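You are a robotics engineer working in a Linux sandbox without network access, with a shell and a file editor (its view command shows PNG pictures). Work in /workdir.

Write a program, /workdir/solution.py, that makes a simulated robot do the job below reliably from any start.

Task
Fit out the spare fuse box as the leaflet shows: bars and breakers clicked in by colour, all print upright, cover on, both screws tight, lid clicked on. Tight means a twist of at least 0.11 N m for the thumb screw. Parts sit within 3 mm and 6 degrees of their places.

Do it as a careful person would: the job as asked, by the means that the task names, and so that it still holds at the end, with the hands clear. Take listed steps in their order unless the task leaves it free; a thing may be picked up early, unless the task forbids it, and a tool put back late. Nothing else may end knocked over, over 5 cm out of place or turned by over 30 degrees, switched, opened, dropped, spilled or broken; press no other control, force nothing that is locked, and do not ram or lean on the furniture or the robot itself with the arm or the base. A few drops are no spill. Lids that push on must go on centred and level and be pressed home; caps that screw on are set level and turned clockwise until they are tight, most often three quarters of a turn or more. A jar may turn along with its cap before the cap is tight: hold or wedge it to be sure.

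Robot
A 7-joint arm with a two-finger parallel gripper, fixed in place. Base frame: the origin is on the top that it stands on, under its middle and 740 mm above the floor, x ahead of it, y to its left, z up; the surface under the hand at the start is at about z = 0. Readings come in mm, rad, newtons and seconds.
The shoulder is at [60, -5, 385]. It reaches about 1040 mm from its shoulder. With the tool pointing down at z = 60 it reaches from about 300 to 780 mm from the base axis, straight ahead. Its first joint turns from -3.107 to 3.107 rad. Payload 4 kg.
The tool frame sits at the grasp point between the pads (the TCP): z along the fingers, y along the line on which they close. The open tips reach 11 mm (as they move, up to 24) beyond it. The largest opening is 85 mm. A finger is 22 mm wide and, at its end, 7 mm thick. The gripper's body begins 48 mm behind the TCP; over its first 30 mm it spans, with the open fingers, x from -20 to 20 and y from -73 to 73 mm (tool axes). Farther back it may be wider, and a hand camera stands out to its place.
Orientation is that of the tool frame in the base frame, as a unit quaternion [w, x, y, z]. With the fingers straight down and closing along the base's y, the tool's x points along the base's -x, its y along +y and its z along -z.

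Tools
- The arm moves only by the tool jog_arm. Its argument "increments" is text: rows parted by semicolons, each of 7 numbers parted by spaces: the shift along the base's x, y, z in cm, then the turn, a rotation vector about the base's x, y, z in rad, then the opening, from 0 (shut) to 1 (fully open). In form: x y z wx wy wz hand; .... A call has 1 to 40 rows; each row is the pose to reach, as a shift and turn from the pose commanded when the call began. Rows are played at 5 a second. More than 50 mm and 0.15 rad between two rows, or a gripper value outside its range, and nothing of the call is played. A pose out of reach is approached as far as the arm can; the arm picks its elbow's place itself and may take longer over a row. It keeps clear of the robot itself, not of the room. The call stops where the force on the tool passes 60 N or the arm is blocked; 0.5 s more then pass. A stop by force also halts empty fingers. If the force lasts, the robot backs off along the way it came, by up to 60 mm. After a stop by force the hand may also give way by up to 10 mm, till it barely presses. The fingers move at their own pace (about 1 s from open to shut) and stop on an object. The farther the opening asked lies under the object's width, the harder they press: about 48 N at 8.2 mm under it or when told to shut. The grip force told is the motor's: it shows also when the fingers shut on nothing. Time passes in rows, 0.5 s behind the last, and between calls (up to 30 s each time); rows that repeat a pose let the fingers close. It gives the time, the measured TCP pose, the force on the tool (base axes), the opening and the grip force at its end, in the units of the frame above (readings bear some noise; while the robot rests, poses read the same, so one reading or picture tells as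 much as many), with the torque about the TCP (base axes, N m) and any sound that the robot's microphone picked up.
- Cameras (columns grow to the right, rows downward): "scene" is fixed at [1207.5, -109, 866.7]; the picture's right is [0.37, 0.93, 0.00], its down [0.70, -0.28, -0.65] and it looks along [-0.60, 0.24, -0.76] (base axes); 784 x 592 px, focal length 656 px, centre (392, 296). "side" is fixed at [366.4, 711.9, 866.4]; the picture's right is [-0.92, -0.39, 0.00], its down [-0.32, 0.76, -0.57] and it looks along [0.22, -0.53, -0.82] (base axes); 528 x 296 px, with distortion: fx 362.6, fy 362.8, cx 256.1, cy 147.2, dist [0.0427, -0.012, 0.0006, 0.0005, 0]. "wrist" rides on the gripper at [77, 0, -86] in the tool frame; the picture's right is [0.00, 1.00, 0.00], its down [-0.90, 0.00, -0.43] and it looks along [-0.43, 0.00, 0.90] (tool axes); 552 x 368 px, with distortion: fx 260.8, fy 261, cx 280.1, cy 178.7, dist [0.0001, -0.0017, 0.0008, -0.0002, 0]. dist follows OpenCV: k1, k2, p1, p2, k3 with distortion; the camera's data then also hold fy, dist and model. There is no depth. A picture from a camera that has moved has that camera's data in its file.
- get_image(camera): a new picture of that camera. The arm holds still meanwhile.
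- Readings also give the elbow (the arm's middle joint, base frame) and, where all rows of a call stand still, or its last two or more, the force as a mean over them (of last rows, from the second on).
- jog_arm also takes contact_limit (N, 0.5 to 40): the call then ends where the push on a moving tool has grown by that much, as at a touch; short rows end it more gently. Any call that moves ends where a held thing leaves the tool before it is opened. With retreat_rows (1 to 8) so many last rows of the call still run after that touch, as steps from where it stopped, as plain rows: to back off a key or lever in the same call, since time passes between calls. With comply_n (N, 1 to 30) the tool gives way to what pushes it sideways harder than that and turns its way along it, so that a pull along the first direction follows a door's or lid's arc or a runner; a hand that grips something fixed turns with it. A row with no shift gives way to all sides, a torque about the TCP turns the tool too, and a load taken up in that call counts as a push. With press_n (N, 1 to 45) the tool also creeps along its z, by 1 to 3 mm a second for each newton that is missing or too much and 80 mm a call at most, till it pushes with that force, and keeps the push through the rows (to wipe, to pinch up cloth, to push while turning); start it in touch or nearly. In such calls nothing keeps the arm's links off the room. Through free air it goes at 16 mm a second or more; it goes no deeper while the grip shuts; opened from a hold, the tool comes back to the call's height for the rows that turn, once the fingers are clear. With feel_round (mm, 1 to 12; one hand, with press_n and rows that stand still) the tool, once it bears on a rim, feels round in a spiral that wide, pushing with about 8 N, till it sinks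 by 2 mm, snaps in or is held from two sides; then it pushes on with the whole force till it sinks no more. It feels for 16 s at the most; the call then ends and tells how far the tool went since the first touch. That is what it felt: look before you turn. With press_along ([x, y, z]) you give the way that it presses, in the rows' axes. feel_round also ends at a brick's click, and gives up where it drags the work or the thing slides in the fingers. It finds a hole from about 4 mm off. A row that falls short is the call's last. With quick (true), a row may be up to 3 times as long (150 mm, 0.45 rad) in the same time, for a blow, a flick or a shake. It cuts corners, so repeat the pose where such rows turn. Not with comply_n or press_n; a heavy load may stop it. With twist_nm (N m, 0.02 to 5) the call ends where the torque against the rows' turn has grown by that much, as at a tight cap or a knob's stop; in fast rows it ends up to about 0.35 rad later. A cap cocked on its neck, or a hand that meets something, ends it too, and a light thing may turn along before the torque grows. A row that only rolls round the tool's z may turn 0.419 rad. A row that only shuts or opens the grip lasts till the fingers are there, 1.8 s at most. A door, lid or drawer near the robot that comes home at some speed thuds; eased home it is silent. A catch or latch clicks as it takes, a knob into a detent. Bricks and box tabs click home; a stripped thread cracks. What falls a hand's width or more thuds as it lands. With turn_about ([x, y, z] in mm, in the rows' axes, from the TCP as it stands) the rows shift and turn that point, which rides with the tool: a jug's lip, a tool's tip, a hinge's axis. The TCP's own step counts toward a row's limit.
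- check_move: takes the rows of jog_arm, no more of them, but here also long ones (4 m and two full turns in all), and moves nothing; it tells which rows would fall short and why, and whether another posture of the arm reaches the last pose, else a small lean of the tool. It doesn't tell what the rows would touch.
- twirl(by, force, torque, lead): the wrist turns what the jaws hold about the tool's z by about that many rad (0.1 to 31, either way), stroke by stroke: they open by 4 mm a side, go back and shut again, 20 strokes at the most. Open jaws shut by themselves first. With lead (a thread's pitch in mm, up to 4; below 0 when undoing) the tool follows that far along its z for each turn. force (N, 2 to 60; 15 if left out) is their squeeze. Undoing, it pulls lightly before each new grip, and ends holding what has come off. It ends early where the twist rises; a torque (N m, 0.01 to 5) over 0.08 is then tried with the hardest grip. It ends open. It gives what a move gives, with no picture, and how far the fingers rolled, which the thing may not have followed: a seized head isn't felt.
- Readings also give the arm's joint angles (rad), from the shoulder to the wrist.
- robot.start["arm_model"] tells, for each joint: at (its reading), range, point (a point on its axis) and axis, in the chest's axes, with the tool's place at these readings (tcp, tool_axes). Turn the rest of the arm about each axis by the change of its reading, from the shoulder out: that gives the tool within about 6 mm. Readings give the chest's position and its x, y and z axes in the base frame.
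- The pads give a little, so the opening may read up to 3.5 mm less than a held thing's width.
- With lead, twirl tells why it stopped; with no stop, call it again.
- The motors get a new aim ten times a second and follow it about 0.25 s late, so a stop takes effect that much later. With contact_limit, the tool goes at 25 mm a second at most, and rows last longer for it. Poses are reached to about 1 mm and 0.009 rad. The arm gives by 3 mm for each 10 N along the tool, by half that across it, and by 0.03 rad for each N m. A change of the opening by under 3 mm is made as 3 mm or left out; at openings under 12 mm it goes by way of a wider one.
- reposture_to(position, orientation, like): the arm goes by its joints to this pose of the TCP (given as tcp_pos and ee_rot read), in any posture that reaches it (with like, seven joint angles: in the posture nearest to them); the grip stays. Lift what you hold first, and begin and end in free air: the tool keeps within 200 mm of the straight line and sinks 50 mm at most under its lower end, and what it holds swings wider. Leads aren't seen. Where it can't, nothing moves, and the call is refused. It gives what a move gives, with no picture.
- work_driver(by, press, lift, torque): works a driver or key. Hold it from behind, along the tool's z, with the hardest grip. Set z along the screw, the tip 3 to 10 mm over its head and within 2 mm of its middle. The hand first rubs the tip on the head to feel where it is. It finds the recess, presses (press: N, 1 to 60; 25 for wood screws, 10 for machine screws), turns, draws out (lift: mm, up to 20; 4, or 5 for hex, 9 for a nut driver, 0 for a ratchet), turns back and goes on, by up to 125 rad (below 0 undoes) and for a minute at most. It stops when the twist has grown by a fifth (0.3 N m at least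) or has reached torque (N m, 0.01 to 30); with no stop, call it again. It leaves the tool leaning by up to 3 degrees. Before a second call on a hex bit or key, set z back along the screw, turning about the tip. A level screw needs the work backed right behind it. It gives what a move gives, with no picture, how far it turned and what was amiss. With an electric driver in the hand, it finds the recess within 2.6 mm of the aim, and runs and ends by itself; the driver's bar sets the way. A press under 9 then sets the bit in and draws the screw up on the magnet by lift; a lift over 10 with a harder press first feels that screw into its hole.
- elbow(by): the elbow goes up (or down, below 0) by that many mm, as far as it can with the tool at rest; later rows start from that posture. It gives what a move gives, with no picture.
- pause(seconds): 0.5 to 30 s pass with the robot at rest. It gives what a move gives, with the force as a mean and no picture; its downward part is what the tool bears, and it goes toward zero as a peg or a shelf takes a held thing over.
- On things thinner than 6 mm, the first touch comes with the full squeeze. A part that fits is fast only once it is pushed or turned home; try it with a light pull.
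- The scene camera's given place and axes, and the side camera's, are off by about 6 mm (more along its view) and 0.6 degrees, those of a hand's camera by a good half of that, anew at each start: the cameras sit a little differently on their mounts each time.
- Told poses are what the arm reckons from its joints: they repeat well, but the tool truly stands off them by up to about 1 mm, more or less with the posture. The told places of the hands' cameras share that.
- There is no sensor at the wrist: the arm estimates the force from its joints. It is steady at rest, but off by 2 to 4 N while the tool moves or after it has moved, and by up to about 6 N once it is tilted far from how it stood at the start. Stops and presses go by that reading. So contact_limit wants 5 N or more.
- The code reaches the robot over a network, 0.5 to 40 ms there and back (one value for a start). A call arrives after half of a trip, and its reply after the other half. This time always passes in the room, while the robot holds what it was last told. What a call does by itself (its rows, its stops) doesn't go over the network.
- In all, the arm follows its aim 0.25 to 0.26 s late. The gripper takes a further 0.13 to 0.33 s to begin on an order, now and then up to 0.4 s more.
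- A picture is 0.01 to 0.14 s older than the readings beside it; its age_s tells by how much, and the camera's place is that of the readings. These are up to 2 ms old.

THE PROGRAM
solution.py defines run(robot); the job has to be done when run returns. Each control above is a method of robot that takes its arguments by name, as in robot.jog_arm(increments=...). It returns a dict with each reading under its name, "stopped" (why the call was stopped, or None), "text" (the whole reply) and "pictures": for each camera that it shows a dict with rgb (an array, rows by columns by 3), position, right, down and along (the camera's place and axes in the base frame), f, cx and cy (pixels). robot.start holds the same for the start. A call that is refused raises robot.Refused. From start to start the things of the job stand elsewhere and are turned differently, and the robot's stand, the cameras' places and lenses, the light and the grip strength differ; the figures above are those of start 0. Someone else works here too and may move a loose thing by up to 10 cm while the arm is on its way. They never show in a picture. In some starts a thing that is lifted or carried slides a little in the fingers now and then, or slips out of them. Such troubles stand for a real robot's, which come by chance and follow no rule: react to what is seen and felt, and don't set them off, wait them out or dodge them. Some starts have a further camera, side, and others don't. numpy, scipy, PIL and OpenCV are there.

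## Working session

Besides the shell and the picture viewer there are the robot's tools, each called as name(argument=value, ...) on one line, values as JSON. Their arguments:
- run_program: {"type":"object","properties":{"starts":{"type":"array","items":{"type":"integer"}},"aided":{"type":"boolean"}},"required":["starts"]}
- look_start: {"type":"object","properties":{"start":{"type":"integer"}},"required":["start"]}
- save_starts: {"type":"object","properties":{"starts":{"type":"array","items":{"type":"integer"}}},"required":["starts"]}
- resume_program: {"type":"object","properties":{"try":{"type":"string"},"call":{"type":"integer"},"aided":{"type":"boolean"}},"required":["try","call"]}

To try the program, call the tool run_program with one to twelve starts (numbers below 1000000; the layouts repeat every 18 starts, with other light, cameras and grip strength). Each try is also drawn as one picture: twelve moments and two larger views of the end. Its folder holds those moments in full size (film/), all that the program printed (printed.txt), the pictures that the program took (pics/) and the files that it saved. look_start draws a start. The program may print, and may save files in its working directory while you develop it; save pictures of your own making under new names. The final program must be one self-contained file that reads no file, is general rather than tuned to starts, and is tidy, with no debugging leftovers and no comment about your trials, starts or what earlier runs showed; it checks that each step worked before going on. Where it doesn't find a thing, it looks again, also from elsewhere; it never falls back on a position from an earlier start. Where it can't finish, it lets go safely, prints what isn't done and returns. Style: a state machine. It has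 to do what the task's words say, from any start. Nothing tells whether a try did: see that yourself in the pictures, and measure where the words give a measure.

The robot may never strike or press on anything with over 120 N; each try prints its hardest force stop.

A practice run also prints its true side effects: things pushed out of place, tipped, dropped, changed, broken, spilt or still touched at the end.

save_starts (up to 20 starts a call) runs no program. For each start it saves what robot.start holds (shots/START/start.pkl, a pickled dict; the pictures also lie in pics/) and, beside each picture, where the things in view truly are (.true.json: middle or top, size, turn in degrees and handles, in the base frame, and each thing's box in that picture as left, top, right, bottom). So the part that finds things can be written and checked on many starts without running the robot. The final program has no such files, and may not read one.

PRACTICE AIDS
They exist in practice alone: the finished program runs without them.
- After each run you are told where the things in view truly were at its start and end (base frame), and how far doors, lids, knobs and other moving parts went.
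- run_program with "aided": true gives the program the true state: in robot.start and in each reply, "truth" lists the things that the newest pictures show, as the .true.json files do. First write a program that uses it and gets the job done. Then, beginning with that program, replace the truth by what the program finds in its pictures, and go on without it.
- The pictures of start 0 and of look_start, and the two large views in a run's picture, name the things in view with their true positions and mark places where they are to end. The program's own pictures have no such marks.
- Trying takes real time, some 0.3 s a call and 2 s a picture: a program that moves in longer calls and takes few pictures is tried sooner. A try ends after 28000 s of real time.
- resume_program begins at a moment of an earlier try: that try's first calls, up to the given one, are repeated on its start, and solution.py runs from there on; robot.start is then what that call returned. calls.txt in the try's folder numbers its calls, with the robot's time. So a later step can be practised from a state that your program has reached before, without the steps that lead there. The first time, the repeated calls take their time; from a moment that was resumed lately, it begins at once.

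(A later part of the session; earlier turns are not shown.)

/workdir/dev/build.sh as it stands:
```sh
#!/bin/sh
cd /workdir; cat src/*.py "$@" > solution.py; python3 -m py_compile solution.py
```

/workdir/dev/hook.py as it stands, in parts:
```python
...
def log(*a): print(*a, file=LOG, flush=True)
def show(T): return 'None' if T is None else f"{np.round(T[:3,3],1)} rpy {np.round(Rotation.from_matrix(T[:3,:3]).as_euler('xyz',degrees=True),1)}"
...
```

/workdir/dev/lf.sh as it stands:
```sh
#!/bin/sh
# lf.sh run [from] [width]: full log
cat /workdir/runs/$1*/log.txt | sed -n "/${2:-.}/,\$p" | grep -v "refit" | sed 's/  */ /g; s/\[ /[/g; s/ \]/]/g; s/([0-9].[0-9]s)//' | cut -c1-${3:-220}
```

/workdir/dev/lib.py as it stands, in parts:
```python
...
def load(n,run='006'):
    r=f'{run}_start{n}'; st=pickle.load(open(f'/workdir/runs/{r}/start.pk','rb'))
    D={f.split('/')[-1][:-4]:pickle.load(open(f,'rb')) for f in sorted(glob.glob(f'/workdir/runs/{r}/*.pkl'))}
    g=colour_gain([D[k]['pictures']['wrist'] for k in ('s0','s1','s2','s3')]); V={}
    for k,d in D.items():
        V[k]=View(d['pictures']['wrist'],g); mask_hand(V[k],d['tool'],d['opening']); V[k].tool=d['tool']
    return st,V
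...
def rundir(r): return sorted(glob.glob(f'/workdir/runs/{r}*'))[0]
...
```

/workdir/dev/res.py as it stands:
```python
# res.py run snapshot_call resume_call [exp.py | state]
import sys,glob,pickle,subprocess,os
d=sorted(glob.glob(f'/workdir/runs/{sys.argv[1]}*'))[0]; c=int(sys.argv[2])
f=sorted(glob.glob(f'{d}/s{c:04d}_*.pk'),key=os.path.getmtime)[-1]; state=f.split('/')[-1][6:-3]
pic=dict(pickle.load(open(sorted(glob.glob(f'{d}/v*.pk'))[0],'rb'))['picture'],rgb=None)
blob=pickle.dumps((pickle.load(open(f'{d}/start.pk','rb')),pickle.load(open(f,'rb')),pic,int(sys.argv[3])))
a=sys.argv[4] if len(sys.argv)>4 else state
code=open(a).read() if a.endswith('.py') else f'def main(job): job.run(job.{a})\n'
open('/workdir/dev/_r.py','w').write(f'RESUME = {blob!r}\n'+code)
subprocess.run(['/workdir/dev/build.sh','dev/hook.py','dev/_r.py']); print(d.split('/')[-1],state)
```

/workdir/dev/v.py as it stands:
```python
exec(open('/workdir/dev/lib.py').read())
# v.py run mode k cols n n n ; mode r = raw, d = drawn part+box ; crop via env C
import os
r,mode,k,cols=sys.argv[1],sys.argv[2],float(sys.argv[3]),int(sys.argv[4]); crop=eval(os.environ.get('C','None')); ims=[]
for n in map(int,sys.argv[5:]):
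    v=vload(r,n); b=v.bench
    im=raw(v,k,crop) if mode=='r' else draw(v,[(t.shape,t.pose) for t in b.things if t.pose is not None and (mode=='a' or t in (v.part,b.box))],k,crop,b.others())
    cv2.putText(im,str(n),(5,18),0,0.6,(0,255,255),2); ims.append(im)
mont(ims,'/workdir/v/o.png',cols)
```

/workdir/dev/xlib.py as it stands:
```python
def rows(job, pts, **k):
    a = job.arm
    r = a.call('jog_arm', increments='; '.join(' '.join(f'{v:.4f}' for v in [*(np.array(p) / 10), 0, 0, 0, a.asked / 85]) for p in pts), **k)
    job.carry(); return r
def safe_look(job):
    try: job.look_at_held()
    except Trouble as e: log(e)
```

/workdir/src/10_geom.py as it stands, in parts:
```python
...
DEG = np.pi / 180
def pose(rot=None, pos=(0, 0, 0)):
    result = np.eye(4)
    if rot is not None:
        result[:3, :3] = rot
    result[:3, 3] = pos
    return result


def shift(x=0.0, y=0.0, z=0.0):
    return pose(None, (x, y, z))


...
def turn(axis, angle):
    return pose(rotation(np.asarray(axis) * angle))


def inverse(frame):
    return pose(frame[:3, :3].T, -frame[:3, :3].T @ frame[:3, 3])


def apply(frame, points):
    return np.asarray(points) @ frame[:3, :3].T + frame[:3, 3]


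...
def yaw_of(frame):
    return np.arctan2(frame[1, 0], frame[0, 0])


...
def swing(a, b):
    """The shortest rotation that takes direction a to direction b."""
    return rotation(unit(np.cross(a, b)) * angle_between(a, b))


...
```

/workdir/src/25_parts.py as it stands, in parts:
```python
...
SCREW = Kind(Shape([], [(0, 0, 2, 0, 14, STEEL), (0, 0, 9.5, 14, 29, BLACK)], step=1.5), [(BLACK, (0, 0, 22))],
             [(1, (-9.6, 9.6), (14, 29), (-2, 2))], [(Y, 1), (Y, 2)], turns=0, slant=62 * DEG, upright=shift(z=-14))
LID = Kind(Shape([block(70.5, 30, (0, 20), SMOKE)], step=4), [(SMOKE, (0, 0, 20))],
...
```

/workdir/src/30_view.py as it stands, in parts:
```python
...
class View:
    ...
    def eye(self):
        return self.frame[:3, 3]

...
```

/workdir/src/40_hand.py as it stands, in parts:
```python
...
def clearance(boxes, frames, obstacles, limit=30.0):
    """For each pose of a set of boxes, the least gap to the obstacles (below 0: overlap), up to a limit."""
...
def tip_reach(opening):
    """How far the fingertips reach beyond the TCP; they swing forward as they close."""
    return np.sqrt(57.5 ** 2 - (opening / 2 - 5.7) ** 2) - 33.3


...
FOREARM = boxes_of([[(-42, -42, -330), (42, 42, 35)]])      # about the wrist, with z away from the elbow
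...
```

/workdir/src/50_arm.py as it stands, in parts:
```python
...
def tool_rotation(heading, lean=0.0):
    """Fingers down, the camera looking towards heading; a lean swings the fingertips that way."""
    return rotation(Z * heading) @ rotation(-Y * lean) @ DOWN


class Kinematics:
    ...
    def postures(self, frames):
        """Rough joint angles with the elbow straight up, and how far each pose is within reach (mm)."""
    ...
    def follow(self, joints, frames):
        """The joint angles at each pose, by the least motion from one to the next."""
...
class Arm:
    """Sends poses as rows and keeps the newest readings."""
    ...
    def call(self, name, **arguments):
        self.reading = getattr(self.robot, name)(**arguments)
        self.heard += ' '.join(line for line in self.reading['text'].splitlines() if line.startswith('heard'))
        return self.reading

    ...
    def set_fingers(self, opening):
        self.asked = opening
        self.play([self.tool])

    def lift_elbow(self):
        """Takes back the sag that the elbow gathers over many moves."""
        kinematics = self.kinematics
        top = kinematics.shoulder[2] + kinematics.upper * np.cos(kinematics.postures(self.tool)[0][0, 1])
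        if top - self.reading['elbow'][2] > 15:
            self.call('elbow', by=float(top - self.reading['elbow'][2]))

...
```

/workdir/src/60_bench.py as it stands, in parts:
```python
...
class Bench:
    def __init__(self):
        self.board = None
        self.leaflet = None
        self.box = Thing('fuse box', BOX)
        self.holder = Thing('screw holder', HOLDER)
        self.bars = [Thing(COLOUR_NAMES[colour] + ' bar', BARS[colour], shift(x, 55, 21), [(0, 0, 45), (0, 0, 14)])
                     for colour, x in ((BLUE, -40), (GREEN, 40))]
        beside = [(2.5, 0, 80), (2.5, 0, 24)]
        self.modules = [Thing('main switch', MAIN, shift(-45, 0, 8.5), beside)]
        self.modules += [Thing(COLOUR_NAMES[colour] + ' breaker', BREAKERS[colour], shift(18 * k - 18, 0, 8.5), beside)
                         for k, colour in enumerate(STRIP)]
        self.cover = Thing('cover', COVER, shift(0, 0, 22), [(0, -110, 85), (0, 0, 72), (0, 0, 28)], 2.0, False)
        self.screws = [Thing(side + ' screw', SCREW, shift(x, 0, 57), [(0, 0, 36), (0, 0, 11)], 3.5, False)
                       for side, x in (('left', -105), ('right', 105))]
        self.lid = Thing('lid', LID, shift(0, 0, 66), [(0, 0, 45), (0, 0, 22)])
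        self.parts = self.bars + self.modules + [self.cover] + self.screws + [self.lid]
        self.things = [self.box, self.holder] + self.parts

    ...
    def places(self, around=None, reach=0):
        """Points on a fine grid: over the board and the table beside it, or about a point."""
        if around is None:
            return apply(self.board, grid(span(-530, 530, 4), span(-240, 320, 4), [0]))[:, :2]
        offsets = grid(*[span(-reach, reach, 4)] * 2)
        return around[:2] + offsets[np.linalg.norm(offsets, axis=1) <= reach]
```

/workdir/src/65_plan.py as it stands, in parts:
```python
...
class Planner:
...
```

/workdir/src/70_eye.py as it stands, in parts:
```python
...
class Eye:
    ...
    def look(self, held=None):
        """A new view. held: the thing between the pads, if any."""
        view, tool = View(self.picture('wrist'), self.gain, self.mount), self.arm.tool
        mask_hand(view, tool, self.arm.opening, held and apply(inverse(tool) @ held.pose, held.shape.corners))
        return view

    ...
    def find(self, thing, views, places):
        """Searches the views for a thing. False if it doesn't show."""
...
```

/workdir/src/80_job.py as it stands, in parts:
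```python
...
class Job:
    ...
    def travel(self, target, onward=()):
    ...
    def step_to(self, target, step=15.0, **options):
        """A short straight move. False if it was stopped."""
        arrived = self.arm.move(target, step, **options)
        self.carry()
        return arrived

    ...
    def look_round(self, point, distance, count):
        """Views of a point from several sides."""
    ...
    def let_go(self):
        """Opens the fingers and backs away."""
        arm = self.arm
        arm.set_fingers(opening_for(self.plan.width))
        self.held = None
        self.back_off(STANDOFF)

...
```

```bash
cd /workdir; cat dev/xlib.py > dev/x2.py; cat >> dev/x2.py <<'E'
def main(job):
    a, part, b = job.arm, job.part, job.bench
    rows(job, [(0, 0, 3)] * 3)
    job.let_go()
    job.eye.look()
    part.pose = b.box.pose @ shift(-105, 0, 52.3)
    views = job.look_round(part.middle, 170, 2)
    job.eye.find(part, views, b.places(part.middle, 10)[:0] if 0 else b.places(part.middle, 10))
    log('inbox', show(inverse(b.box.pose) @ part.pose))
    top = apply(part.pose, (0, 0, 29))
    grip = pose(tool_rotation(np.arctan2(top[1], top[0]) + np.pi), top + Z * (tip_reach(19) - 11))
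    log('postures', a.kinematics.postures(grip)[0])
    a.asked = 32
    job.travel(shift(z=40) @ grip, [grip])
    job.eye.look()
    job.step_to(grip, contact_limit=7)
    job.eye.look()
    r = a.call('twirl', by=6.3, torque=0.15, lead=0.8); log(r['text'])
    job.eye.look()
E
ls runs/016_start1/s0*; cat runs/016_start1/calls.txt | tail -3 | cut -c1-200; cp runs/016_start1/v009.pk runs/016_start1/s0397_x.pk; python dev/res.py 016 397 397 dev/x2.py
```

```text
runs/016_start1/s0365_locate.pk
runs/016_start1/s0370_reach.pk
runs/016_start1/s0371_approach.pk
runs/016_start1/s0376_grasp.pk
runs/016_start1/s0379_bring.pk
395 657.0 s jog_arm
396 658.1 s jog_arm
397 658.1 s get_image
016_start1 x
```

resume_program(try="016_start1", call=397)

```text
start 1: the program ran to its end; ended at 696 s after 15 calls; force stops 0; side effects: none; picture: runs/017_start1/film.png
truly, at the start (base frame, mm): spare fuse box middle [593.0, 56.0, 39.0], turned 135.0 degrees; fuse box cover middle [862.0, -83.0, 36.0], turned 135.0 degrees; blue neutral bar middle [761.0, 130.0, 16.0], turned -54.0 degrees; green earth bar middle [647.0, 217.0, 16.0], turned 94.0 degrees; wide main switch module middle [378.0, 450.0, 26.0], turned 135.0 degrees; six amp breaker middle [367.0, 304.0, 48.0], turned 135.0 degrees; ten amp breaker middle [463.0, 209.0, 48.0], turned 135.0 degrees; twenty amp breaker middle [481.0, 349.0, 48.0], turned 135.0 degrees; twenty-five amp breaker middle [415.0, 257.0, 48.0], turned 135.0 degrees; thirty-two amp breaker middle [434.0, 396.0, 48.0], turned 135.0 degrees; thumb screw middle [404.0, 96.0, 20.0], turned 146.0 degrees; thumb screw middle [276.0, 114.0, 10.0], turned 163.0 degrees; smoked lid middle [754.0, -217.0, 20.0], turned -22.0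 degrees; fuse box leaflet middle [390.0, -135.0, 133.0], turned 141.0 degrees
truly, at the end (base frame, mm): spare fuse box middle [593.0, 56.0, 39.0], turned 135.0 degrees; fuse box cover middle [594.0, 56.0, 58.0], turned 135.0 degrees; wide main switch module middle [625.0, 24.0, 56.0], turned 135.0 degrees; six amp breaker middle [606.0, 43.0, 56.0], turned 135.0 degrees; ten amp breaker middle [593.0, 56.0, 56.0], turned 136.0 degrees; twenty amp breaker middle [580.0, 69.0, 56.0], turned 136.0 degrees; twenty-five amp breaker middle [568.0, 81.0, 56.0], turned 135.0 degrees; thirty-two amp breaker middle [555.0, 94.0, 56.0], turned 136.0 degrees; thumb screw middle [403.0, 98.0, 20.0], turned 112.0 degrees; thumb screw middle [668.0, -18.0, 76.0], turned -86.0 degrees; smoked lid middle [755.0, -217.0, 20.0], turned -22.0 degrees; fuse box board middle [618.0, 81.0, 13.0], turned 135.0 degrees; fuse box leaflet middle [390.0, -135.0, 133.0], turned 141.0 degrees
```

```bash
cd /workdir; dev/lf.sh 017 . 400
```

```text
 #398 t=659 jog_ax3 -> [667.6 -36.1 96.1] F[-1.1 -0.4 -0.5] w19.9 
 #399 t=660 jog_ax1 -> [667.6 -36. 96.1] F[-1.3 -0.5 -1.5] w29.1 
 #400 t=662 jog_ax6 -> [668.1 -76.3 177.6] F[-1.3 -0.9 -1.8] w29.1 
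 #401 picture v001
 #402 t=664 elbowx1 by=35.429568678093005 -> [668. -76. 177.4] F[-1.1 -1.5 -2.8] w29.1 
 #403 t=666 jog_ax7 -> [666.2 -50.6 143.4] F[2.3 0.4 -3.3] w29.1 
 #404 picture v002
 #405 t=668 jog_ax6 -> [665.8 -18. 149.8] F[1.5 -3.4 1.2] w29.1 
 #406 picture v003
 find left screw True [665.6 -22. 61.1] rpy [5.7 3.7 135.7] moved [-0.77 -2.98 -1.43] 6.7deg 
inbox [-106.6 2.7 50.9] rpy [5.6 3.6 0.5]
postures [[-0.03 1.02 0. 1.21 -0. 0.91 0.]]
 #407 t=671 jog_ax12 -> [666.7 -18.4 143.3] F[2.8 1.9 0.7] w32.5 
 #408 picture v004
 #409 t=673 jog_ax4 conta=7 -> [665.8 -18. 102.6] F[0. -0.4 -0.4] w32.5 
 #410 picture v005
 #411 t=696 twirlx1 by=6.3 torqu=0.15 lead=0.8 -> [667.2 -18.9 102.1] F[2.4 0.5 0.5] w29.1 ['fingers rolled: 6.301', 'strokes: 3']
clock: 696.1
tcp_pos: [667.2, -18.9, 102.1]
ee_rot: [0.001, 0.023, 1.0, 0.002]
force: [2.4, 0.5, 0.5]
mean force: [2.26, 0.41, 0.55]
torque: [-0.05, 0.32, -0.09]
gripper_width: 29.1
grasp_force: 0.2
joint angles: [0.335, 1.138, 0.812, 1.232, -0.833, 1.105, -2.648]
elbow: [425.0, 119.0, 557.0]
chest position: [0.0, -0.0, 384.7]
chest axes: [[1.0, 0.0, 0.0], [0.0, 1.0, 0.0], [0.0, 0.0, 1.0]]
fingers rolled: 6.301
strokes: 3
 #412 picture v006
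```

```bash
cd /workdir; python - <<'E'
exec(open('/workdir/dev/lib.py').read())
for r,ns in (('016',range(1,10)),('017',range(1,7))):
    for n in ns:
        s=pickle.load(open(f'{rundir(r)}/v{n:03d}.pk','rb')); print(r,n,s['calls'],s['joints'],s['reading']['elbow'],s['reading'].get("joints allow a turn about the tool's z of"))
E
python dev/v.py 017 d 1.2 3 1 2 3 4 5 6
```

```text
016 1 368 [ 0.87  0.84 -0.12  2.12  0.58  0.73  0.06] [265.0, 235.9, 666.9] [4.887, -3.665]
016 2 370 [ 0.54  0.88 -0.1   1.92  0.21  0.88 -0.02] [341.1, 162.0, 653.1] [4.538, -4.189]
016 3 372 [ 0.07  0.89 -0.04  1.88 -0.25  1.   -0.2 ] [386.1, 15.9, 651.0] [3.84, -4.712]
016 4 374 [ 0.09  1.   -0.04  1.9  -0.28  0.87 -0.15] [413.9, 25.0, 610.9] [3.84, -4.712]
016 5 376 [ 0.1   1.08 -0.05  1.91 -0.29  0.79 -0.14] [429.1, 30.1, 584.0] [3.665, -4.538]
016 6 379 [ 0.1   0.93 -0.04  1.95 -0.28  0.9  -0.17] [396.1, 27.9, 636.0] [3.84, -4.887]
016 7 381 [-0.67  1.41 -0.76  0.84 -0.09  1.36  1.97] [380.0, -264.0, 457.0] [5.411, -1.396]
016 8 383 [-0.66  1.46 -0.74  0.8  -0.09  1.36  1.99] [386.1, -262.0, 437.1] [5.411, -1.222]
016 9 397 [-0.65  1.5  -0.74  0.76 -0.08  1.38  2.01] [390.0, -259.2, 420.0] [5.411, -1.222]
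017 1 401 [-0.68  1.4  -0.75  0.69 -0.1   1.54  1.95] [377.1, -266.0, 462.1] [5.236, -1.222]
017 2 404 [-0.15  0.99  0.09  1.16 -0.33  1.06  1.94] [406.9, -55.9, 617.1] [5.411, -1.745]
017 3 406 [ 0.27  1.04  0.41  1.09 -0.12  1.14  1.32] [412.0, 91.0, 597.0] [4.887, -2.094]
017 4 408 [ 0.24  1.02  0.59  1.21 -0.57  1.08  0.36] [410.0, 80.9, 604.0] [3.665, -3.491]
017 5 410 [ 0.24  1.07  0.56  1.24 -0.59  0.99  0.38] [421.0, 80.0, 585.9] [3.665, -3.665]
017 6 412 [ 0.34  1.14  0.81  1.23 -0.83  1.1  -2.65] [425.0, 119.0, 557.0] None
```

View /workdir/v/o.png

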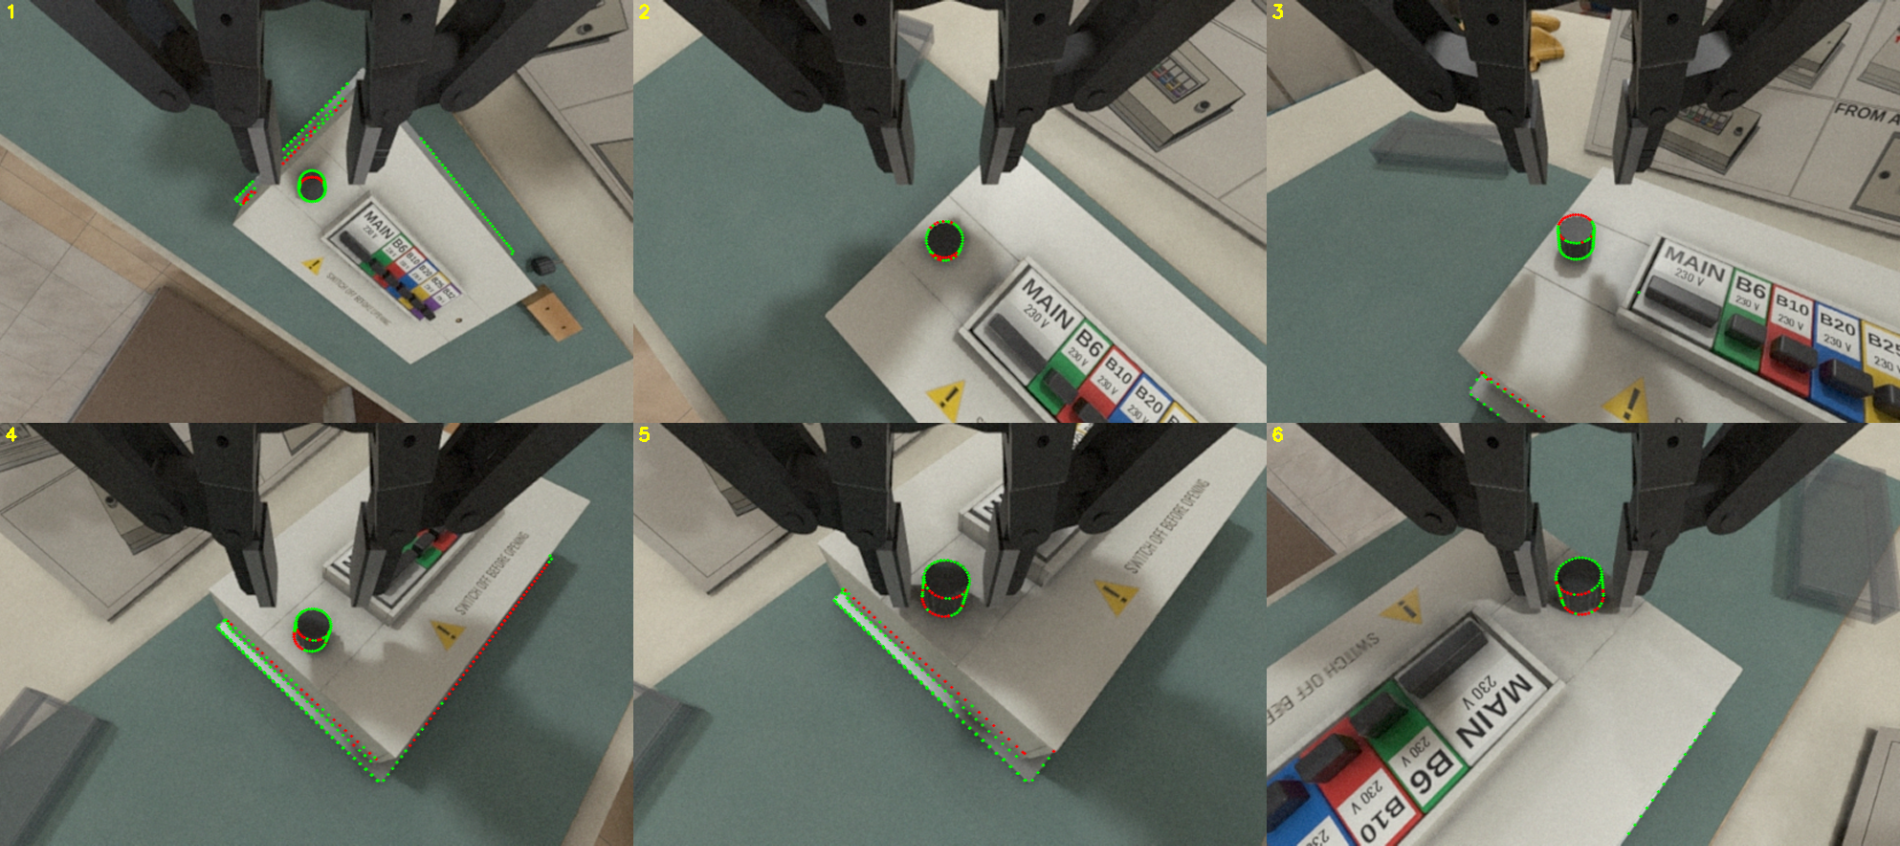

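```bash
cd /workdir; cat dev/xlib.py > dev/x2.py; cat >> dev/x2.py <<'E'
def main(job):
    a, part, b = job.arm, job.part, job.bench
    for i in range(3):
        r = a.call('twirl', by=31, torque=0.16, lead=0.8); log(r['text'][r['text'].find('chest axes'):][70:], r['joint angles'], r['torque'], r['stopped'])
        job.eye.look()
        if r['stopped'] or float(r['fingers rolled']) < 30: break
    r = a.call('twirl', by=2, torque=0.16, lead=0.8); log(r['text'][r['text'].find('chest axes'):][70:], r['joint angles'], r['torque'], r['stopped'], list(r))
E
cp runs/017_start1/v006.pk runs/017_start1/s0412_x.pk; python dev/res.py 017 412 412 dev/x2.py
```

```text
017_start1 x
```

resume_program(try="017_start1", call=412)

```text
start 1: the program ran to its end; ended at 791 s after 3 calls; force stops 0; side effects: none; picture: runs/018_start1/film.png
truly, at the start (base frame, mm): spare fuse box middle [593.0, 56.0, 39.0], turned 135.0 degrees; fuse box cover middle [862.0, -83.0, 36.0], turned 135.0 degrees; blue neutral bar middle [761.0, 130.0, 16.0], turned -54.0 degrees; green earth bar middle [647.0, 217.0, 16.0], turned 94.0 degrees; wide main switch module middle [378.0, 450.0, 26.0], turned 135.0 degrees; six amp breaker middle [367.0, 304.0, 48.0], turned 135.0 degrees; ten amp breaker middle [463.0, 209.0, 48.0], turned 135.0 degrees; twenty amp breaker middle [481.0, 349.0, 48.0], turned 135.0 degrees; twenty-five amp breaker middle [415.0, 257.0, 48.0], turned 135.0 degrees; thirty-two amp breaker middle [434.0, 396.0, 48.0], turned 135.0 degrees; thumb screw middle [404.0, 96.0, 20.0], turned 146.0 degrees; thumb screw middle [276.0, 114.0, 10.0], turned 163.0 degrees; smoked lid middle [754.0, -217.0, 20.0], turned -22.0 degrees; fuse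 box leaflet middle [390.0, -135.0, 133.0], turned 141.0 degrees
truly, at the end (base frame, mm): spare fuse box middle [593.0, 56.0, 39.0], turned 135.0 degrees; fuse box cover middle [594.0, 56.0, 58.0], turned 135.0 degrees; wide main switch module middle [625.0, 24.0, 56.0], turned 135.0 degrees; six amp breaker middle [606.0, 43.0, 56.0], turned 135.0 degrees; ten amp breaker middle [593.0, 56.0, 56.0], turned 136.0 degrees; twenty amp breaker middle [580.0, 69.0, 56.0], turned 136.0 degrees; twenty-five amp breaker middle [568.0, 81.0, 56.0], turned 135.0 degrees; thirty-two amp breaker middle [555.0, 94.0, 56.0], turned 136.0 degrees; thumb screw middle [403.0, 98.0, 20.0], turned 112.0 degrees; thumb screw middle [668.0, -18.0, 74.0], turned -29.0 degrees; smoked lid middle [755.0, -217.0, 20.0], turned -22.0 degrees; fuse box board middle [618.0, 81.0, 13.0], turned 135.0 degrees; fuse box leaflet middle [390.0, -135.0, 133.0], turned 141.0 degrees
```

```bash
cd /workdir; dev/lf.sh 018 . 600
```

```text
 #413 t=769 twirlx1 by=31 torqu=0.16 lead=0.8 -> [667.9 -18.6 100.7] F[1.1 0.4 -0.5] w29.1 ['fingers rolled: 15.882', 'strokes: 6']
s rolled: 15.882
strokes: 6 [0.305, 1.112, 0.73, 1.239, -0.757, 1.052, -2.861] [-0.27, 0.05, 0.07] None
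 #414 picture v001
 #415 t=791 twirlx1 by=2 torqu=0.16 lead=0.8 -> [667.6 -18.5 100.4] F[1.9 0.6 -0.6] w29.1 ['fingers rolled: 2.007', 'strokes: 2']
s rolled: 2.007
strokes: 2 [0.297, 1.107, 0.703, 1.236, -0.728, 1.044, -2.772] [-0.07, 0.23, 0.02] None ['stopped', 'text', 'clock', 'tcp_pos', 'ee_rot', 'force', 'mean force', 'torque', 'gripper_width', 'grasp_force', 'joint angles', 'elbow', 'chest position', 'chest axes', 'fingers rolled', 'strokes', 'pictures']
```

```bash
cd /workdir; cat dev/xlib.py > dev/x2.py; cat >> dev/x2.py <<'E'
def main(job):
    a, part, b = job.arm, job.part, job.bench
    for i in range(3):
        r = a.call('twirl', by=31, torque=0.16, lead=0.7); log(r['text'][r['text'].find('chest axes'):][70:], r['joint angles'], r['torque'], r['stopped'])
        job.eye.look()
        if r['stopped']: break
E
cp runs/018_start1/v001.pk runs/018_start1/s0415_x.pk; python dev/res.py 018 415 415 dev/x2.py
```

```text
018_start1 x
```

resume_program(try="018_start1", call=415)

```text
start 1: the program ran to its end; ended at 869 s after 2 calls; force stops 0; side effects: none; picture: runs/019_start1/film.png
truly, at the start (base frame, mm): spare fuse box middle [593.0, 56.0, 39.0], turned 135.0 degrees; fuse box cover middle [862.0, -83.0, 36.0], turned 135.0 degrees; blue neutral bar middle [761.0, 130.0, 16.0], turned -54.0 degrees; green earth bar middle [647.0, 217.0, 16.0], turned 94.0 degrees; wide main switch module middle [378.0, 450.0, 26.0], turned 135.0 degrees; six amp breaker middle [367.0, 304.0, 48.0], turned 135.0 degrees; ten amp breaker middle [463.0, 209.0, 48.0], turned 135.0 degrees; twenty amp breaker middle [481.0, 349.0, 48.0], turned 135.0 degrees; twenty-five amp breaker middle [415.0, 257.0, 48.0], turned 135.0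 degrees; thirty-two amp breaker middle [434.0, 396.0, 48.0], turned 135.0 degrees; thumb screw middle [404.0, 96.0, 20.0], turned 146.0 degrees; thumb screw middle [276.0, 114.0, 10.0], turned 163.0 degrees; smoked lid middle [754.0, -217.0, 20.0], turned -22.0 degrees; fuse box leaflet middle [390.0, -135.0, 133.0], turned 141.0 degrees
truly, at the end (base frame, mm): spare fuse box middle [593.0, 56.0, 39.0], turned 135.0 degrees; fuse box cover middle [594.0, 56.0, 58.0], turned 135.0 degrees; wide main switch module middle [625.0, 24.0, 56.0], turned 135.0 degrees; six amp breaker middle [606.0, 43.0, 56.0], turned 135.0 degrees; ten amp breaker middle [593.0, 56.0, 56.0], turned 136.0 degrees; twenty amp breaker middle [580.0, 69.0, 56.0], turned 136.0 degrees; twenty-five amp breaker middle [568.0, 81.0, 56.0], turned 135.0 degrees; thirty-two amp breaker middle [555.0, 94.0, 56.0], turned 136.0 degrees; thumb screw middle [403.0, 98.0, 20.0], turned 112.0 degrees; thumb screw middle [668.0, -18.0, 72.0], turned -87.0 degrees; smoked lid middle [755.0, -217.0, 20.0], turned -22.0 degrees; fuse box board middle [618.0, 81.0, 13.0], turned 135.0 degrees; fuse box leaflet middle [390.0, -135.0, 133.0], turned 141.0 degrees
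```

```bash
cd /workdir; dev/lf.sh 019 . 600
```

```text
 #416 t=869 twirlx1 by=31 torqu=0.16 lead=0.7 -> [667.1 -18.5 101.4] F[1.3 -0.4 0.] w29.1 the twist at the wrist rose to the torque asked for ['fingers rolled: 13.247', 'strokes: 7']
s rolled: 13.247
strokes: 7
stopped: the twist at the wrist rose to the torque asked for [-0.035, 1.014, -0.007, 1.234, 0.01, 0.88, -0.065] [0.01, 0.15, -0.07] the twist at the wrist rose to the torque asked for
 #417 picture v001
```

```bash
cd /workdir; cat dev/xlib.py > dev/x2.py; cat >> dev/x2.py <<'E'
def main(job):
    a, part, b = job.arm, job.part, job.bench
    a.set_fingers(8)
    r = a.call('pause', seconds=0.5); log(r['torque'], list(r))
    y0 = yaw_of(a.tool)
    for i in range(30):
        r = a.call('jog_arm', increments='; '.join(['0 0 0 0 0 -0.05 0.09'] * 3)); log('T', round(yaw_of(a.tool @ turn(Z, 0)) - y0, 3), r['torque'], r.get('mean torque'), a.heard)
        if a.heard: break
    job.eye.look()
E
cp runs/019_start1/v001.pk runs/019_start1/s0417_x.pk; python dev/res.py 019 417 417 dev/x2.py
```

```text
019_start1 x
```

resume_program(try="019_start1", call=417)

```text
start 1: the program ran to its end; ended at 904 s after 33 calls; force stops 0; side effects: fb screw1 is still touched; picture: runs/020_start1/film.png
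truly, at the start (base frame, mm): spare fuse box middle [593.0, 56.0, 39.0], turned 135.0 degrees; fuse box cover middle [862.0, -83.0, 36.0], turned 135.0 degrees; blue neutral bar middle [761.0, 130.0, 16.0], turned -54.0 degrees; green earth bar middle [647.0, 217.0, 16.0], turned 94.0 degrees; wide main switch module middle [378.0, 450.0, 26.0], turned 135.0 degrees; six amp breaker middle [367.0, 304.0, 48.0], turned 135.0 degrees; ten amp breaker middle [463.0, 209.0, 48.0], turned 135.0 degrees; twenty amp breaker middle [481.0, 349.0, 48.0], turned 135.0 degrees; twenty-five amp breaker middle [415.0, 257.0, 48.0], turned 135.0 degrees; thirty-two amp breaker middle [434.0, 396.0, 48.0], turned 135.0 degrees; thumb screw middle [404.0, 96.0, 20.0], turned 146.0 degrees; thumb screw middle [276.0, 114.0, 10.0], turned 163.0 degrees; smoked lid middle [754.0, -217.0, 20.0], turned -22.0 degrees; fuse box leaflet middle [390.0, -135.0, 133.0], turned 141.0 degrees
truly, at the end (base frame, mm): spare fuse box middle [593.0, 56.0, 39.0], turned 135.0 degrees; fuse box cover middle [594.0, 56.0, 58.0], turned 135.0 degrees; wide main switch module middle [625.0, 24.0, 56.0], turned 135.0 degrees; six amp breaker middle [606.0, 43.0, 56.0], turned 135.0 degrees; ten amp breaker middle [593.0, 56.0, 56.0], turned 136.0 degrees; twenty amp breaker middle [580.0, 69.0, 56.0], turned 136.0 degrees; twenty-five amp breaker middle [568.0, 81.0, 56.0], turned 135.0 degrees; thirty-two amp breaker middle [555.0, 94.0, 56.0], turned 136.0 degrees; thumb screw middle [403.0, 98.0, 20.0], turned 112.0 degrees; thumb screw middle [668.0, -18.0, 72.0], turned -126.0 degrees; smoked lid middle [755.0, -217.0, 20.0], turned -22.0 degrees; fuse box board middle [618.0, 81.0,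 13.0], turned 135.0 degrees; fuse box leaflet middle [390.0, -135.0, 133.0], turned 141.0 degrees
```

```bash
cd /workdir; dev/lf.sh 020 . 300 | grep -v jog_a
```

```text
 #419 t=871 pausex1 secon=0.5 -> [667. -18.4 101.2] F[0.8 -0.4 -0.7] w19.6 
[-0.18, 0.05, -0.08] ['stopped', 'text', 'clock', 'tcp_pos', 'ee_rot', 'force', 'mean force', 'torque', 'gripper_width', 'grasp_force', 'joint angles', 'elbow', 'chest position', 'chest axes', 'pictures']
T -0.042 [0.02, 0.26, 0.24] None 
T -0.092 [0.05, 0.18, -0.16] None 
T -0.145 [0.06, 0.33, -0.17] None 
T -0.193 [0.08, 0.06, -0.09] None 
T -0.244 [0.32, 0.17, -0.12] None 
T -0.288 [-0.26, 0.05, -0.04] None 
T -0.341 [-0.57, -0.19, 0.15] None 
T -0.393 [-0.3, 0.03, 0.21] None 
T -0.438 [-0.01, -0.06, 0.02] None 
T -0.488 [-0.18, 0.12, 0.25] None 
T -0.536 [-0.11, 0.23, 0.31] None 
T -0.587 [-0.19, 0.02, 0.17] None 
T -0.636 [0.01, -0.05, 0.18] None 
T -0.685 [-0.23, 0.06, 0.31] None 
T -0.735 [-0.01, 0.26, 0.26] None 
T -0.785 [0.25, 0.27, 0.06] None 
T -0.835 [0.39, 0.19, 0.16] None 
T -0.886 [0.3, 0.07, 0.2] None 
T -0.939 [0.24, -0.07, 0.25] None 
T -0.988 [0.32, -0.43, 0.32] None 
T -1.042 [0.13, -0.18, 0.13] None 
T -1.089 [0.01, 0.12, 0.21] None 
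T -1.138 [0.04, 0.22, 0.02] None 
T -1.187 [0.15, 0.28, 0.09] None 
T -1.234 [0.03, 0.0, 0.3] None 
T -1.287 [-0.1, 0.0, 0.1] None 
T -1.336 [0.12, 0.49, 0.09] None 
T -1.389 [0.18, 0.44, 0.12] None 
T -1.438 [0.04, 0.27, 0.14] None 
T -1.488 [-0.05, -0.26, 0.24] None 
 #450 picture v001
```

```bash
cd /workdir; cat dev/xlib.py > dev/x2.py; cat >> dev/x2.py <<'E'
def tq(a, n=14):
    return np.mean([a.robot.pause(seconds=0.5)['torque'][2] for _ in range(n)])
def yaw(a):
    t = a.robot.get_image(camera='wrist')['truth']
    return [(x['yaw'], x['centre'][2]) for x in t if 'screw' in x['name'] and x['centre'][2] > 50]
def main(job):
    a, part, b = job.arm, job.part, job.bench
    log('T open', round(tq(a), 3), yaw(a))
    a.set_fingers(8)
    log('T shut', round(tq(a), 3), yaw(a))
    y0 = yaw_of(a.tool)
    for i in range(12):
        r = a.call('jog_arm', increments='; '.join([f'0 0 0 0 0 {-0.04 if i < 5 else -0.1} 0.09'] * 3)); log('T', round((yaw_of(a.tool) - y0) / DEG), round(tq(a), 3), yaw(a), a.heard)
    a.set_fingers(29)
    log('T open', round(tq(a), 3), yaw(a))
E
python dev/res.py 019 417 417 dev/x2.py
```

```text
019_start1 x
```

resume_program(try="019_start1", call=417, aided=true)

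```text
start 1: the program ran to its end; ended at 1099 s after 239 calls; force stops 0; side effects: none; picture: runs/021_start1/film.png
truly, at the start (base frame, mm): spare fuse box middle [593.0, 56.0, 39.0], turned 135.0 degrees; fuse box cover middle [862.0, -83.0, 36.0], turned 135.0 degrees; blue neutral bar middle [761.0, 130.0, 16.0], turned -54.0 degrees; green earth bar middle [647.0, 217.0, 16.0], turned 94.0 degrees; wide main switch module middle [378.0, 450.0, 26.0], turned 135.0 degrees; six amp breaker middle [367.0, 304.0, 48.0], turned 135.0 degrees; ten amp breaker middle [463.0, 209.0, 48.0], turned 135.0 degrees; twenty amp breaker middle [481.0, 349.0, 48.0], turned 135.0 degrees; twenty-five amp breaker middle [415.0, 257.0, 48.0], turned 135.0 degrees; thirty-two amp breaker middle [434.0, 396.0, 48.0], turned 135.0 degrees; thumb screw middle [404.0, 96.0, 20.0], turned 146.0 degrees; thumb screw middle [276.0, 114.0, 10.0], turned 163.0 degrees; smoked lid middle [754.0, -217.0, 20.0], turned -22.0 degrees; fuse box leaflet middle [390.0, -135.0, 133.0], turned 141.0 degrees
truly, at the end (base frame, mm): spare fuse box middle [593.0, 56.0, 39.0], turned 135.0 degrees; fuse box cover middle [594.0, 56.0, 58.0], turned 135.0 degrees; wide main switch module middle [625.0, 24.0, 56.0], turned 135.0 degrees; six amp breaker middle [606.0, 43.0, 56.0], turned 135.0 degrees; ten amp breaker middle [593.0, 56.0, 56.0], turned 136.0 degrees; twenty amp breaker middle [580.0, 69.0, 56.0], turned 136.0 degrees; twenty-five amp breaker middle [568.0, 81.0, 56.0], turned 135.0 degrees; thirty-two amp breaker middle [555.0, 94.0, 56.0], turned 136.0 degrees; thumb screw middle [403.0, 98.0, 20.0], turned 112.0 degrees; thumb screw middle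 [668.0, -18.0, 72.0], turned -122.0 degrees; smoked lid middle [754.0, -217.0, 20.0], turned -22.0 degrees; fuse box board middle [617.0, 81.0, 13.0], turned 135.0 degrees; fuse box leaflet middle [390.0, -135.0, 133.0], turned 141.0 degrees
```

```bash
cd /workdir; ls runs | tail -2; dev/lf.sh 021 . 300 | grep -v jog_a
```

```text
020_start1
021_start1
T open -0.069 [(-87.0, 72.0)]
T shut 0.001 [(-86.0, 72.0)]
T -2 0.037 [(-87.0, 72.0)] 
T -4 0.058 [(-88.0, 72.0)] 
T -7 0.101 [(-90.0, 72.0)] 
T -9 0.018 [(-92.0, 72.0)] 
T -11 0.005 [(-94.0, 72.0)] 
T -17 0.23 [(-100.0, 72.0)] 
T -23 -0.03 [(-105.0, 72.0)] 
T -28 0.086 [(-111.0, 72.0)] 
T -34 0.026 [(-115.0, 72.0)] 
T -40 -0.032 [(-120.0, 72.0)] 
T -46 0.055 [(-121.0, 72.0)] 
T -51 0.009 [(-122.0, 72.0)] 
T open 0.09 [(-122.0, 72.0)]
```

```bash
cd /workdir; cat dev/xlib.py > dev/x2.py; cat >> dev/x2.py <<'E'
def yaw(a):
    t = a.robot.get_image(camera='wrist')['truth']
    return [(x['yaw'], x['centre'][2]) for x in t if 'screw' in x['name'] and x['centre'][2] > 50]
def main(job):
    a, part, b = job.arm, job.part, job.bench
    for t in (0.11, 0.16, 0.2, 0.25, 0.32, 0.45, 0.8):
        r = a.call('twirl', by=2, torque=t, lead=0.7); log('T', t, yaw(a), a.heard)
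E
python dev/res.py 019 417 417 dev/x2.py
```

```text
019_start1 x
```

resume_program(try="019_start1", call=417, aided=true)

```text
start 1: the program ran to its end; ended at 961 s after 14 calls; force stops 0; side effects: none; picture: runs/022_start1/film.png
truly, at the start (base frame, mm): spare fuse box middle [593.0, 56.0, 39.0], turned 135.0 degrees; fuse box cover middle [862.0, -83.0, 36.0], turned 135.0 degrees; blue neutral bar middle [761.0, 130.0, 16.0], turned -54.0 degrees; green earth bar middle [647.0, 217.0, 16.0], turned 94.0 degrees; wide main switch module middle [378.0, 450.0, 26.0], turned 135.0 degrees; six amp breaker middle [367.0, 304.0, 48.0], turned 135.0 degrees; ten amp breaker middle [463.0, 209.0, 48.0], turned 135.0 degrees; twenty amp breaker middle [481.0, 349.0, 48.0], turned 135.0 degrees; twenty-five amp breaker middle [415.0, 257.0, 48.0], turned 135.0 degrees; thirty-two amp breaker middle [434.0, 396.0, 48.0], turned 135.0 degrees; thumb screw middle [404.0, 96.0, 20.0], turned 146.0 degrees; thumb screw middle [276.0, 114.0, 10.0], turned 163.0 degrees; smoked lid middle [754.0, -217.0, 20.0], turned -22.0 degrees; fuse box leaflet middle [390.0, -135.0, 133.0], turned 141.0 degrees
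truly, at the end (base frame, mm): spare fuse box middle [593.0, 56.0, 39.0], turned 135.0 degrees; fuse box cover middle [594.0, 56.0, 58.0], turned 135.0 degrees; wide main switch module middle [625.0, 24.0, 56.0], turned 135.0 degrees; six amp breaker middle [606.0, 43.0, 56.0], turned 135.0 degrees; ten amp breaker middle [593.0, 56.0, 56.0], turned 136.0 degrees; twenty amp breaker middle [580.0, 69.0, 56.0], turned 136.0 degrees; twenty-five amp breaker middle [568.0, 81.0, 56.0], turned 135.0 degrees; thirty-two amp breaker middle [555.0, 94.0, 56.0], turned 136.0 degrees; thumb screw middle [403.0, 98.0, 20.0], turned 112.0 degrees; thumb screw middle [668.0, -18.0, 72.0], turned -127.0 degrees; smoked lid middle [755.0, -217.0, 20.0], turned -22.0 degrees; fuse box board middle [618.0, 81.0, 13.0], turned 135.0 degrees; fuse box leaflet middle [390.0, -135.0, 133.0], turned 141.0 degrees
```

```bash
cd /workdir; dev/lf.sh 022 . 400 | grep -v jog_a
```

```text
 #418 t=880 twirlx1 by=2 torqu=0.11 lead=0.7 -> [667. -18.6 101.2] F[0.5 0.7 -2.5] w29.1 the twist at the wrist rose to the torque asked for ['fingers rolled: 0.017', 'strokes: 2']
T 0.11 [(-89.0, 72.0)] 
 #419 t=892 twirlx1 by=2 torqu=0.16 lead=0.7 -> [667. -18.7 101.1] F[1.8 2. 0.3] w29.1 the twist at the wrist rose to the torque asked for ['fingers rolled: 0.017', 'strokes: 2']
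T 0.16 [(-90.0, 72.0)] 
 #420 t=904 twirlx1 by=2 torqu=0.2 lead=0.7 -> [667.1 -18.7 100.9] F[1.6 0. -0.3] w29.1 the twist at the wrist rose to the torque asked for ['fingers rolled: 0.035', 'strokes: 2']
T 0.2 [(-100.0, 72.0)] 
 #421 t=916 twirlx1 by=2 torqu=0.25 lead=0.7 -> [667.1 -18.7 100.8] F[2.2 -0.2 -1.4] w29.1 the twist at the wrist rose to the torque asked for ['fingers rolled: 0.175', 'strokes: 2']
T 0.25 [(-114.0, 72.0)] 
 #422 t=928 twirlx1 by=2 torqu=0.32 lead=0.7 -> [667.4 -18.8 100.9] F[-0.2 -0.7 -0.9] w29.1 the twist at the wrist rose to the torque asked for ['fingers rolled: 0.017', 'strokes: 2']
T 0.32 [(-115.0, 72.0)] 
 #423 t=937 twirlx1 by=2 torqu=0.45 lead=0.7 -> [667.8 -17.5 101.] F[-0.8 -0.9 -0.3] w29.1 ['fingers rolled: 2.007', 'strokes: 2']
T 0.45 [(-122.0, 72.0)] 
 #424 t=960 twirlx1 by=2 torqu=0.8 lead=0.7 -> [666.4 -19. 101.1] F[-0.1 -0.8 -1.7] w29.1 ['fingers rolled: 2.007', 'strokes: 3']
T 0.8 [(-127.0, 72.0)] 
```

```bash
cd /workdir
python - <<'E'
def sub(f,a,b):
    s=open(f).read(); assert s.count(a)==1,(f,a,s.count(a)); open(f,'w').write(s.replace(a,b))
sub('src/25_parts.py',"[(1, (-9.6, 9.6), (14, 29), (-2, 2))], [(Y, 1), (Y, 2)], turns=0,","[(1, (-9.6, 9.6), (14, 29), (-2, 2)), (2, (0, 29), (-4, 4), (-4, 4))],\n             [(Y, 1), (Y, 2)], turns=0,")
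sub('src/60_bench.py',"shift(x, 0, 57), [(0, 0, 36), (0, 0, 11)], 3.5","shift(x, 0, 52.3), [(0, 0, 40), (0, 0, 16)], 3.5")
E
export OMP_NUM_THREADS=1 OPENBLAS_NUM_THREADS=1; (timeout 560 python dev/p1.py 0 1 3 4 7 > /tmp/pa.txt 2>&1 &); timeout 560 python dev/p1.py 9 10 14 16 17; sleep 10; cat /tmp/pa.txt
```

```text
9  |blue 10>7(2s) 52>38 0>0 |green 48>37(2s) 0>0 |main 0>0(3s) 30>60 0>0 |green |red |blue |yellow |purple |cover 52>53x21 |left 15>15(5s) 45>45(4s) |right 0>0(5s) 30>60(4s) |lid 22>23(3s)x51
10  |blue 52>37 0>0 |green 16>23 38>52 30>60 0>0 |main 45>45 NOROUTE 0>0 |green |red |blue |yellow |purple |cover 23>23x27 |left 45>45(3s) |right 7>8(4s) 30>60(4s) |lid 0>0x-0
14  |blue 43>15 0>0 |green 33>60 0>0 |main 30>60 0>0 |green |red |blue |yellow |purple |cover 15>15x11 |left NONE |right 45>45(3s) |lid 0>0(3s)x-0
16  |blue 0>0 |green 35>52 0>0 |main 21>60 0>0 |green |red |blue |yellow |purple |cover 15>15x11 |left 15>15(4s) 30>60(4s) |right 8>7(4s) 30>60(4s) |lid 15>15x3
17  |blue 3>0 53>37 0>0 |green 15>7 53>37 NOROUTE 0>0 |main 1>0 |green |red |blue |yellow |purple |cover 30>30x10 |left 7>7(4s) 38>52(3s) |right 23>22(5s) 30>60(4s) |lid 15>15x3
0  |blue 3>0(2s) 52>37 0>0 |green 4>0 52>38 0>0 |main 0>0(2s) 60>30 0>0 |green |red |blue |yellow |purple |cover 15>15(4s)x11 |left 30>60(4s) |right 8>7(5s) |lid 0>0(3s)x-0
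1  |blue 56>37 0>0 |green 7>0 52>37 0>0 |main 10>0 30>60 0>0 |green |red |blue |yellow |purple |cover 30>30x10 |left 38>52(4s) |right 7>8(5s) 30>60(4s) |lid 7>7(2s)x2
3  |blue 11>7 53>38 NOROUTE 0>0 |green 21>60 0>0 |main 0>0 45>45 0>0 |green |red |blue |yellow |purple |cover 23>22x72 NOROUTE |left 8>7(5s) 30>60(5s) |right 30>60(4s) 8>7(4s) |lid 8>8x1
4  |blue 17>8 0>0 0>0 0>0 |green 27>60 0>0 |main 37>52 q3=-1.5 0>0 |green |red |blue |yellow |purple |cover 30>30x-10 |left 38>38(4s) 30>60(4s) |right 15>15(4s) |lid 0>0x-0
```

```bash
cd /workdir; cat > dev/p2.py <<'E'
exec(open('/workdir/dev/p1.py').read().split("if __name__")[0])
_route=Planner.route
def route(self,start,joints,target,load,obstacles,onward=()):
    r=_route(self,start,joints,target,load,obstacles,onward)
    if r is None:
        K=self.kinematics; print('NOROUTE from',show(start),joints,'\n to',show(target),K.postures(target)[0][0],'on',K.postures(onward[0])[0][0])
        _s=K.strain
        def st(j,fr,ob):
            Q=K.follow(j,fr); tools,points,_=map(np.array,zip(*map(K.forward,Q))); sp=np.minimum(Q-K.limits[:,0],K.limits[:,1]-Q).min(0)
            print('  n',len(fr),'top',max(f[2,3] for f in fr).round(),'spare',sp,'err',np.abs(tools-fr).max().round(1),'fore',clearance(FOREARM,[pose(swing(Z,w-e),w) for e,w in points[:,[3,5]]],ob).min().round(),'end',Q[-1]); return _s(j,fr,ob)
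        K.strain=st; _route(self,start,joints,target,load,obstacles,onward); K.strain=_s
    return r
Planner.route=route
exec("if 1"+open('/workdir/dev/p1.py').read().split("if __name__=='__main__'")[1])
E
export OMP_NUM_THREADS=1 OPENBLAS_NUM_THREADS=1; (timeout 560 python dev/p2.py 3 > /tmp/pa.txt 2>&1 &); timeout 560 python dev/p2.py 10; sleep 15; cat /tmp/pa.txt
```

```text
NOROUTE from [230.45 247.38  97.27] rpy [-178.26   45.08  146.96] [1.63 0.95 0.06 2.09 0.82 0.82 0.18] 
 to [580.93 162.5  112.04] rpy [179.97 -44.96  45.08] [ 0.02  0.91  0.    2.12  0.85 -0.71 -0.12] on [ 0.02  0.99  0.    2.1   0.8  -0.75 -0.05]
  n 25 top 180.0 spare [ 1.44  1.11  2.39  0.02 -0.48  1.06  0.42] err 0.0 fore 7.0 end [-0.35  1.09 -0.52  2.09  3.54  0.49 -2.54]
  n 25 top 180.0 spare [ 1.44  1.11  2.39  0.02 -0.48  1.06  0.42] err 0.0 fore 7.0 end [-0.35  1.09 -0.52  2.09  3.54  0.49 -2.54]
  n 58 top 260.0 spare [ 1.44  1.2   2.25  0.4   0.66  0.86 -0.15] err 1.5 fore 19.0 end [-0.07  1.   -0.12  2.1  -2.39  0.69  3.2 ]
  n 58 top 260.0 spare [ 1.44  1.2   2.25  0.4   0.66  0.86 -0.15] err 1.5 fore 19.0 end [-0.07  1.   -0.12  2.1  -2.39  0.69  3.2 ]
  n 73 top 200.0 spare [ 1.13  0.97  1.99  0.01  2.22  1.01 -2.1 ] err 0.0 fore -34.0 end [-0.53  1.23 -0.78  2.08 -0.07 -0.45 -5.07]
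  n 73 top 200.0 spare [ 1.13  0.97  1.99  0.01  2.22  1.01 -2.1 ] err 0.0 fore -34.0 end [-0.53  1.23 -0.78  2.08 -0.07 -0.45 -5.07]
  n 41 top 180.0 spare [ 1.44  1.2   2.85  0.02 -1.17  1.06  0.12] err 0.0 fore 22.0 end [0.17 1.   0.21 2.11 4.   0.88 2.94]
  n 41 top 180.0 spare [ 1.44  1.2   2.85  0.02 -1.17  1.06  0.12] err 0.0 fore 22.0 end [0.17 1.   0.21 2.11 4.   0.88 2.94]
10  |blue 52>37 0>0 |green 16>23 38>52 30>60 0>0 |main 45>45 NOROUTE 0>0 |green |red |blue |yellow |purple |cover 23>23x27 |left 45>45(3s) |right 7>8(4s) 30>60(4s) |lid 0>0(3s)x-0
```

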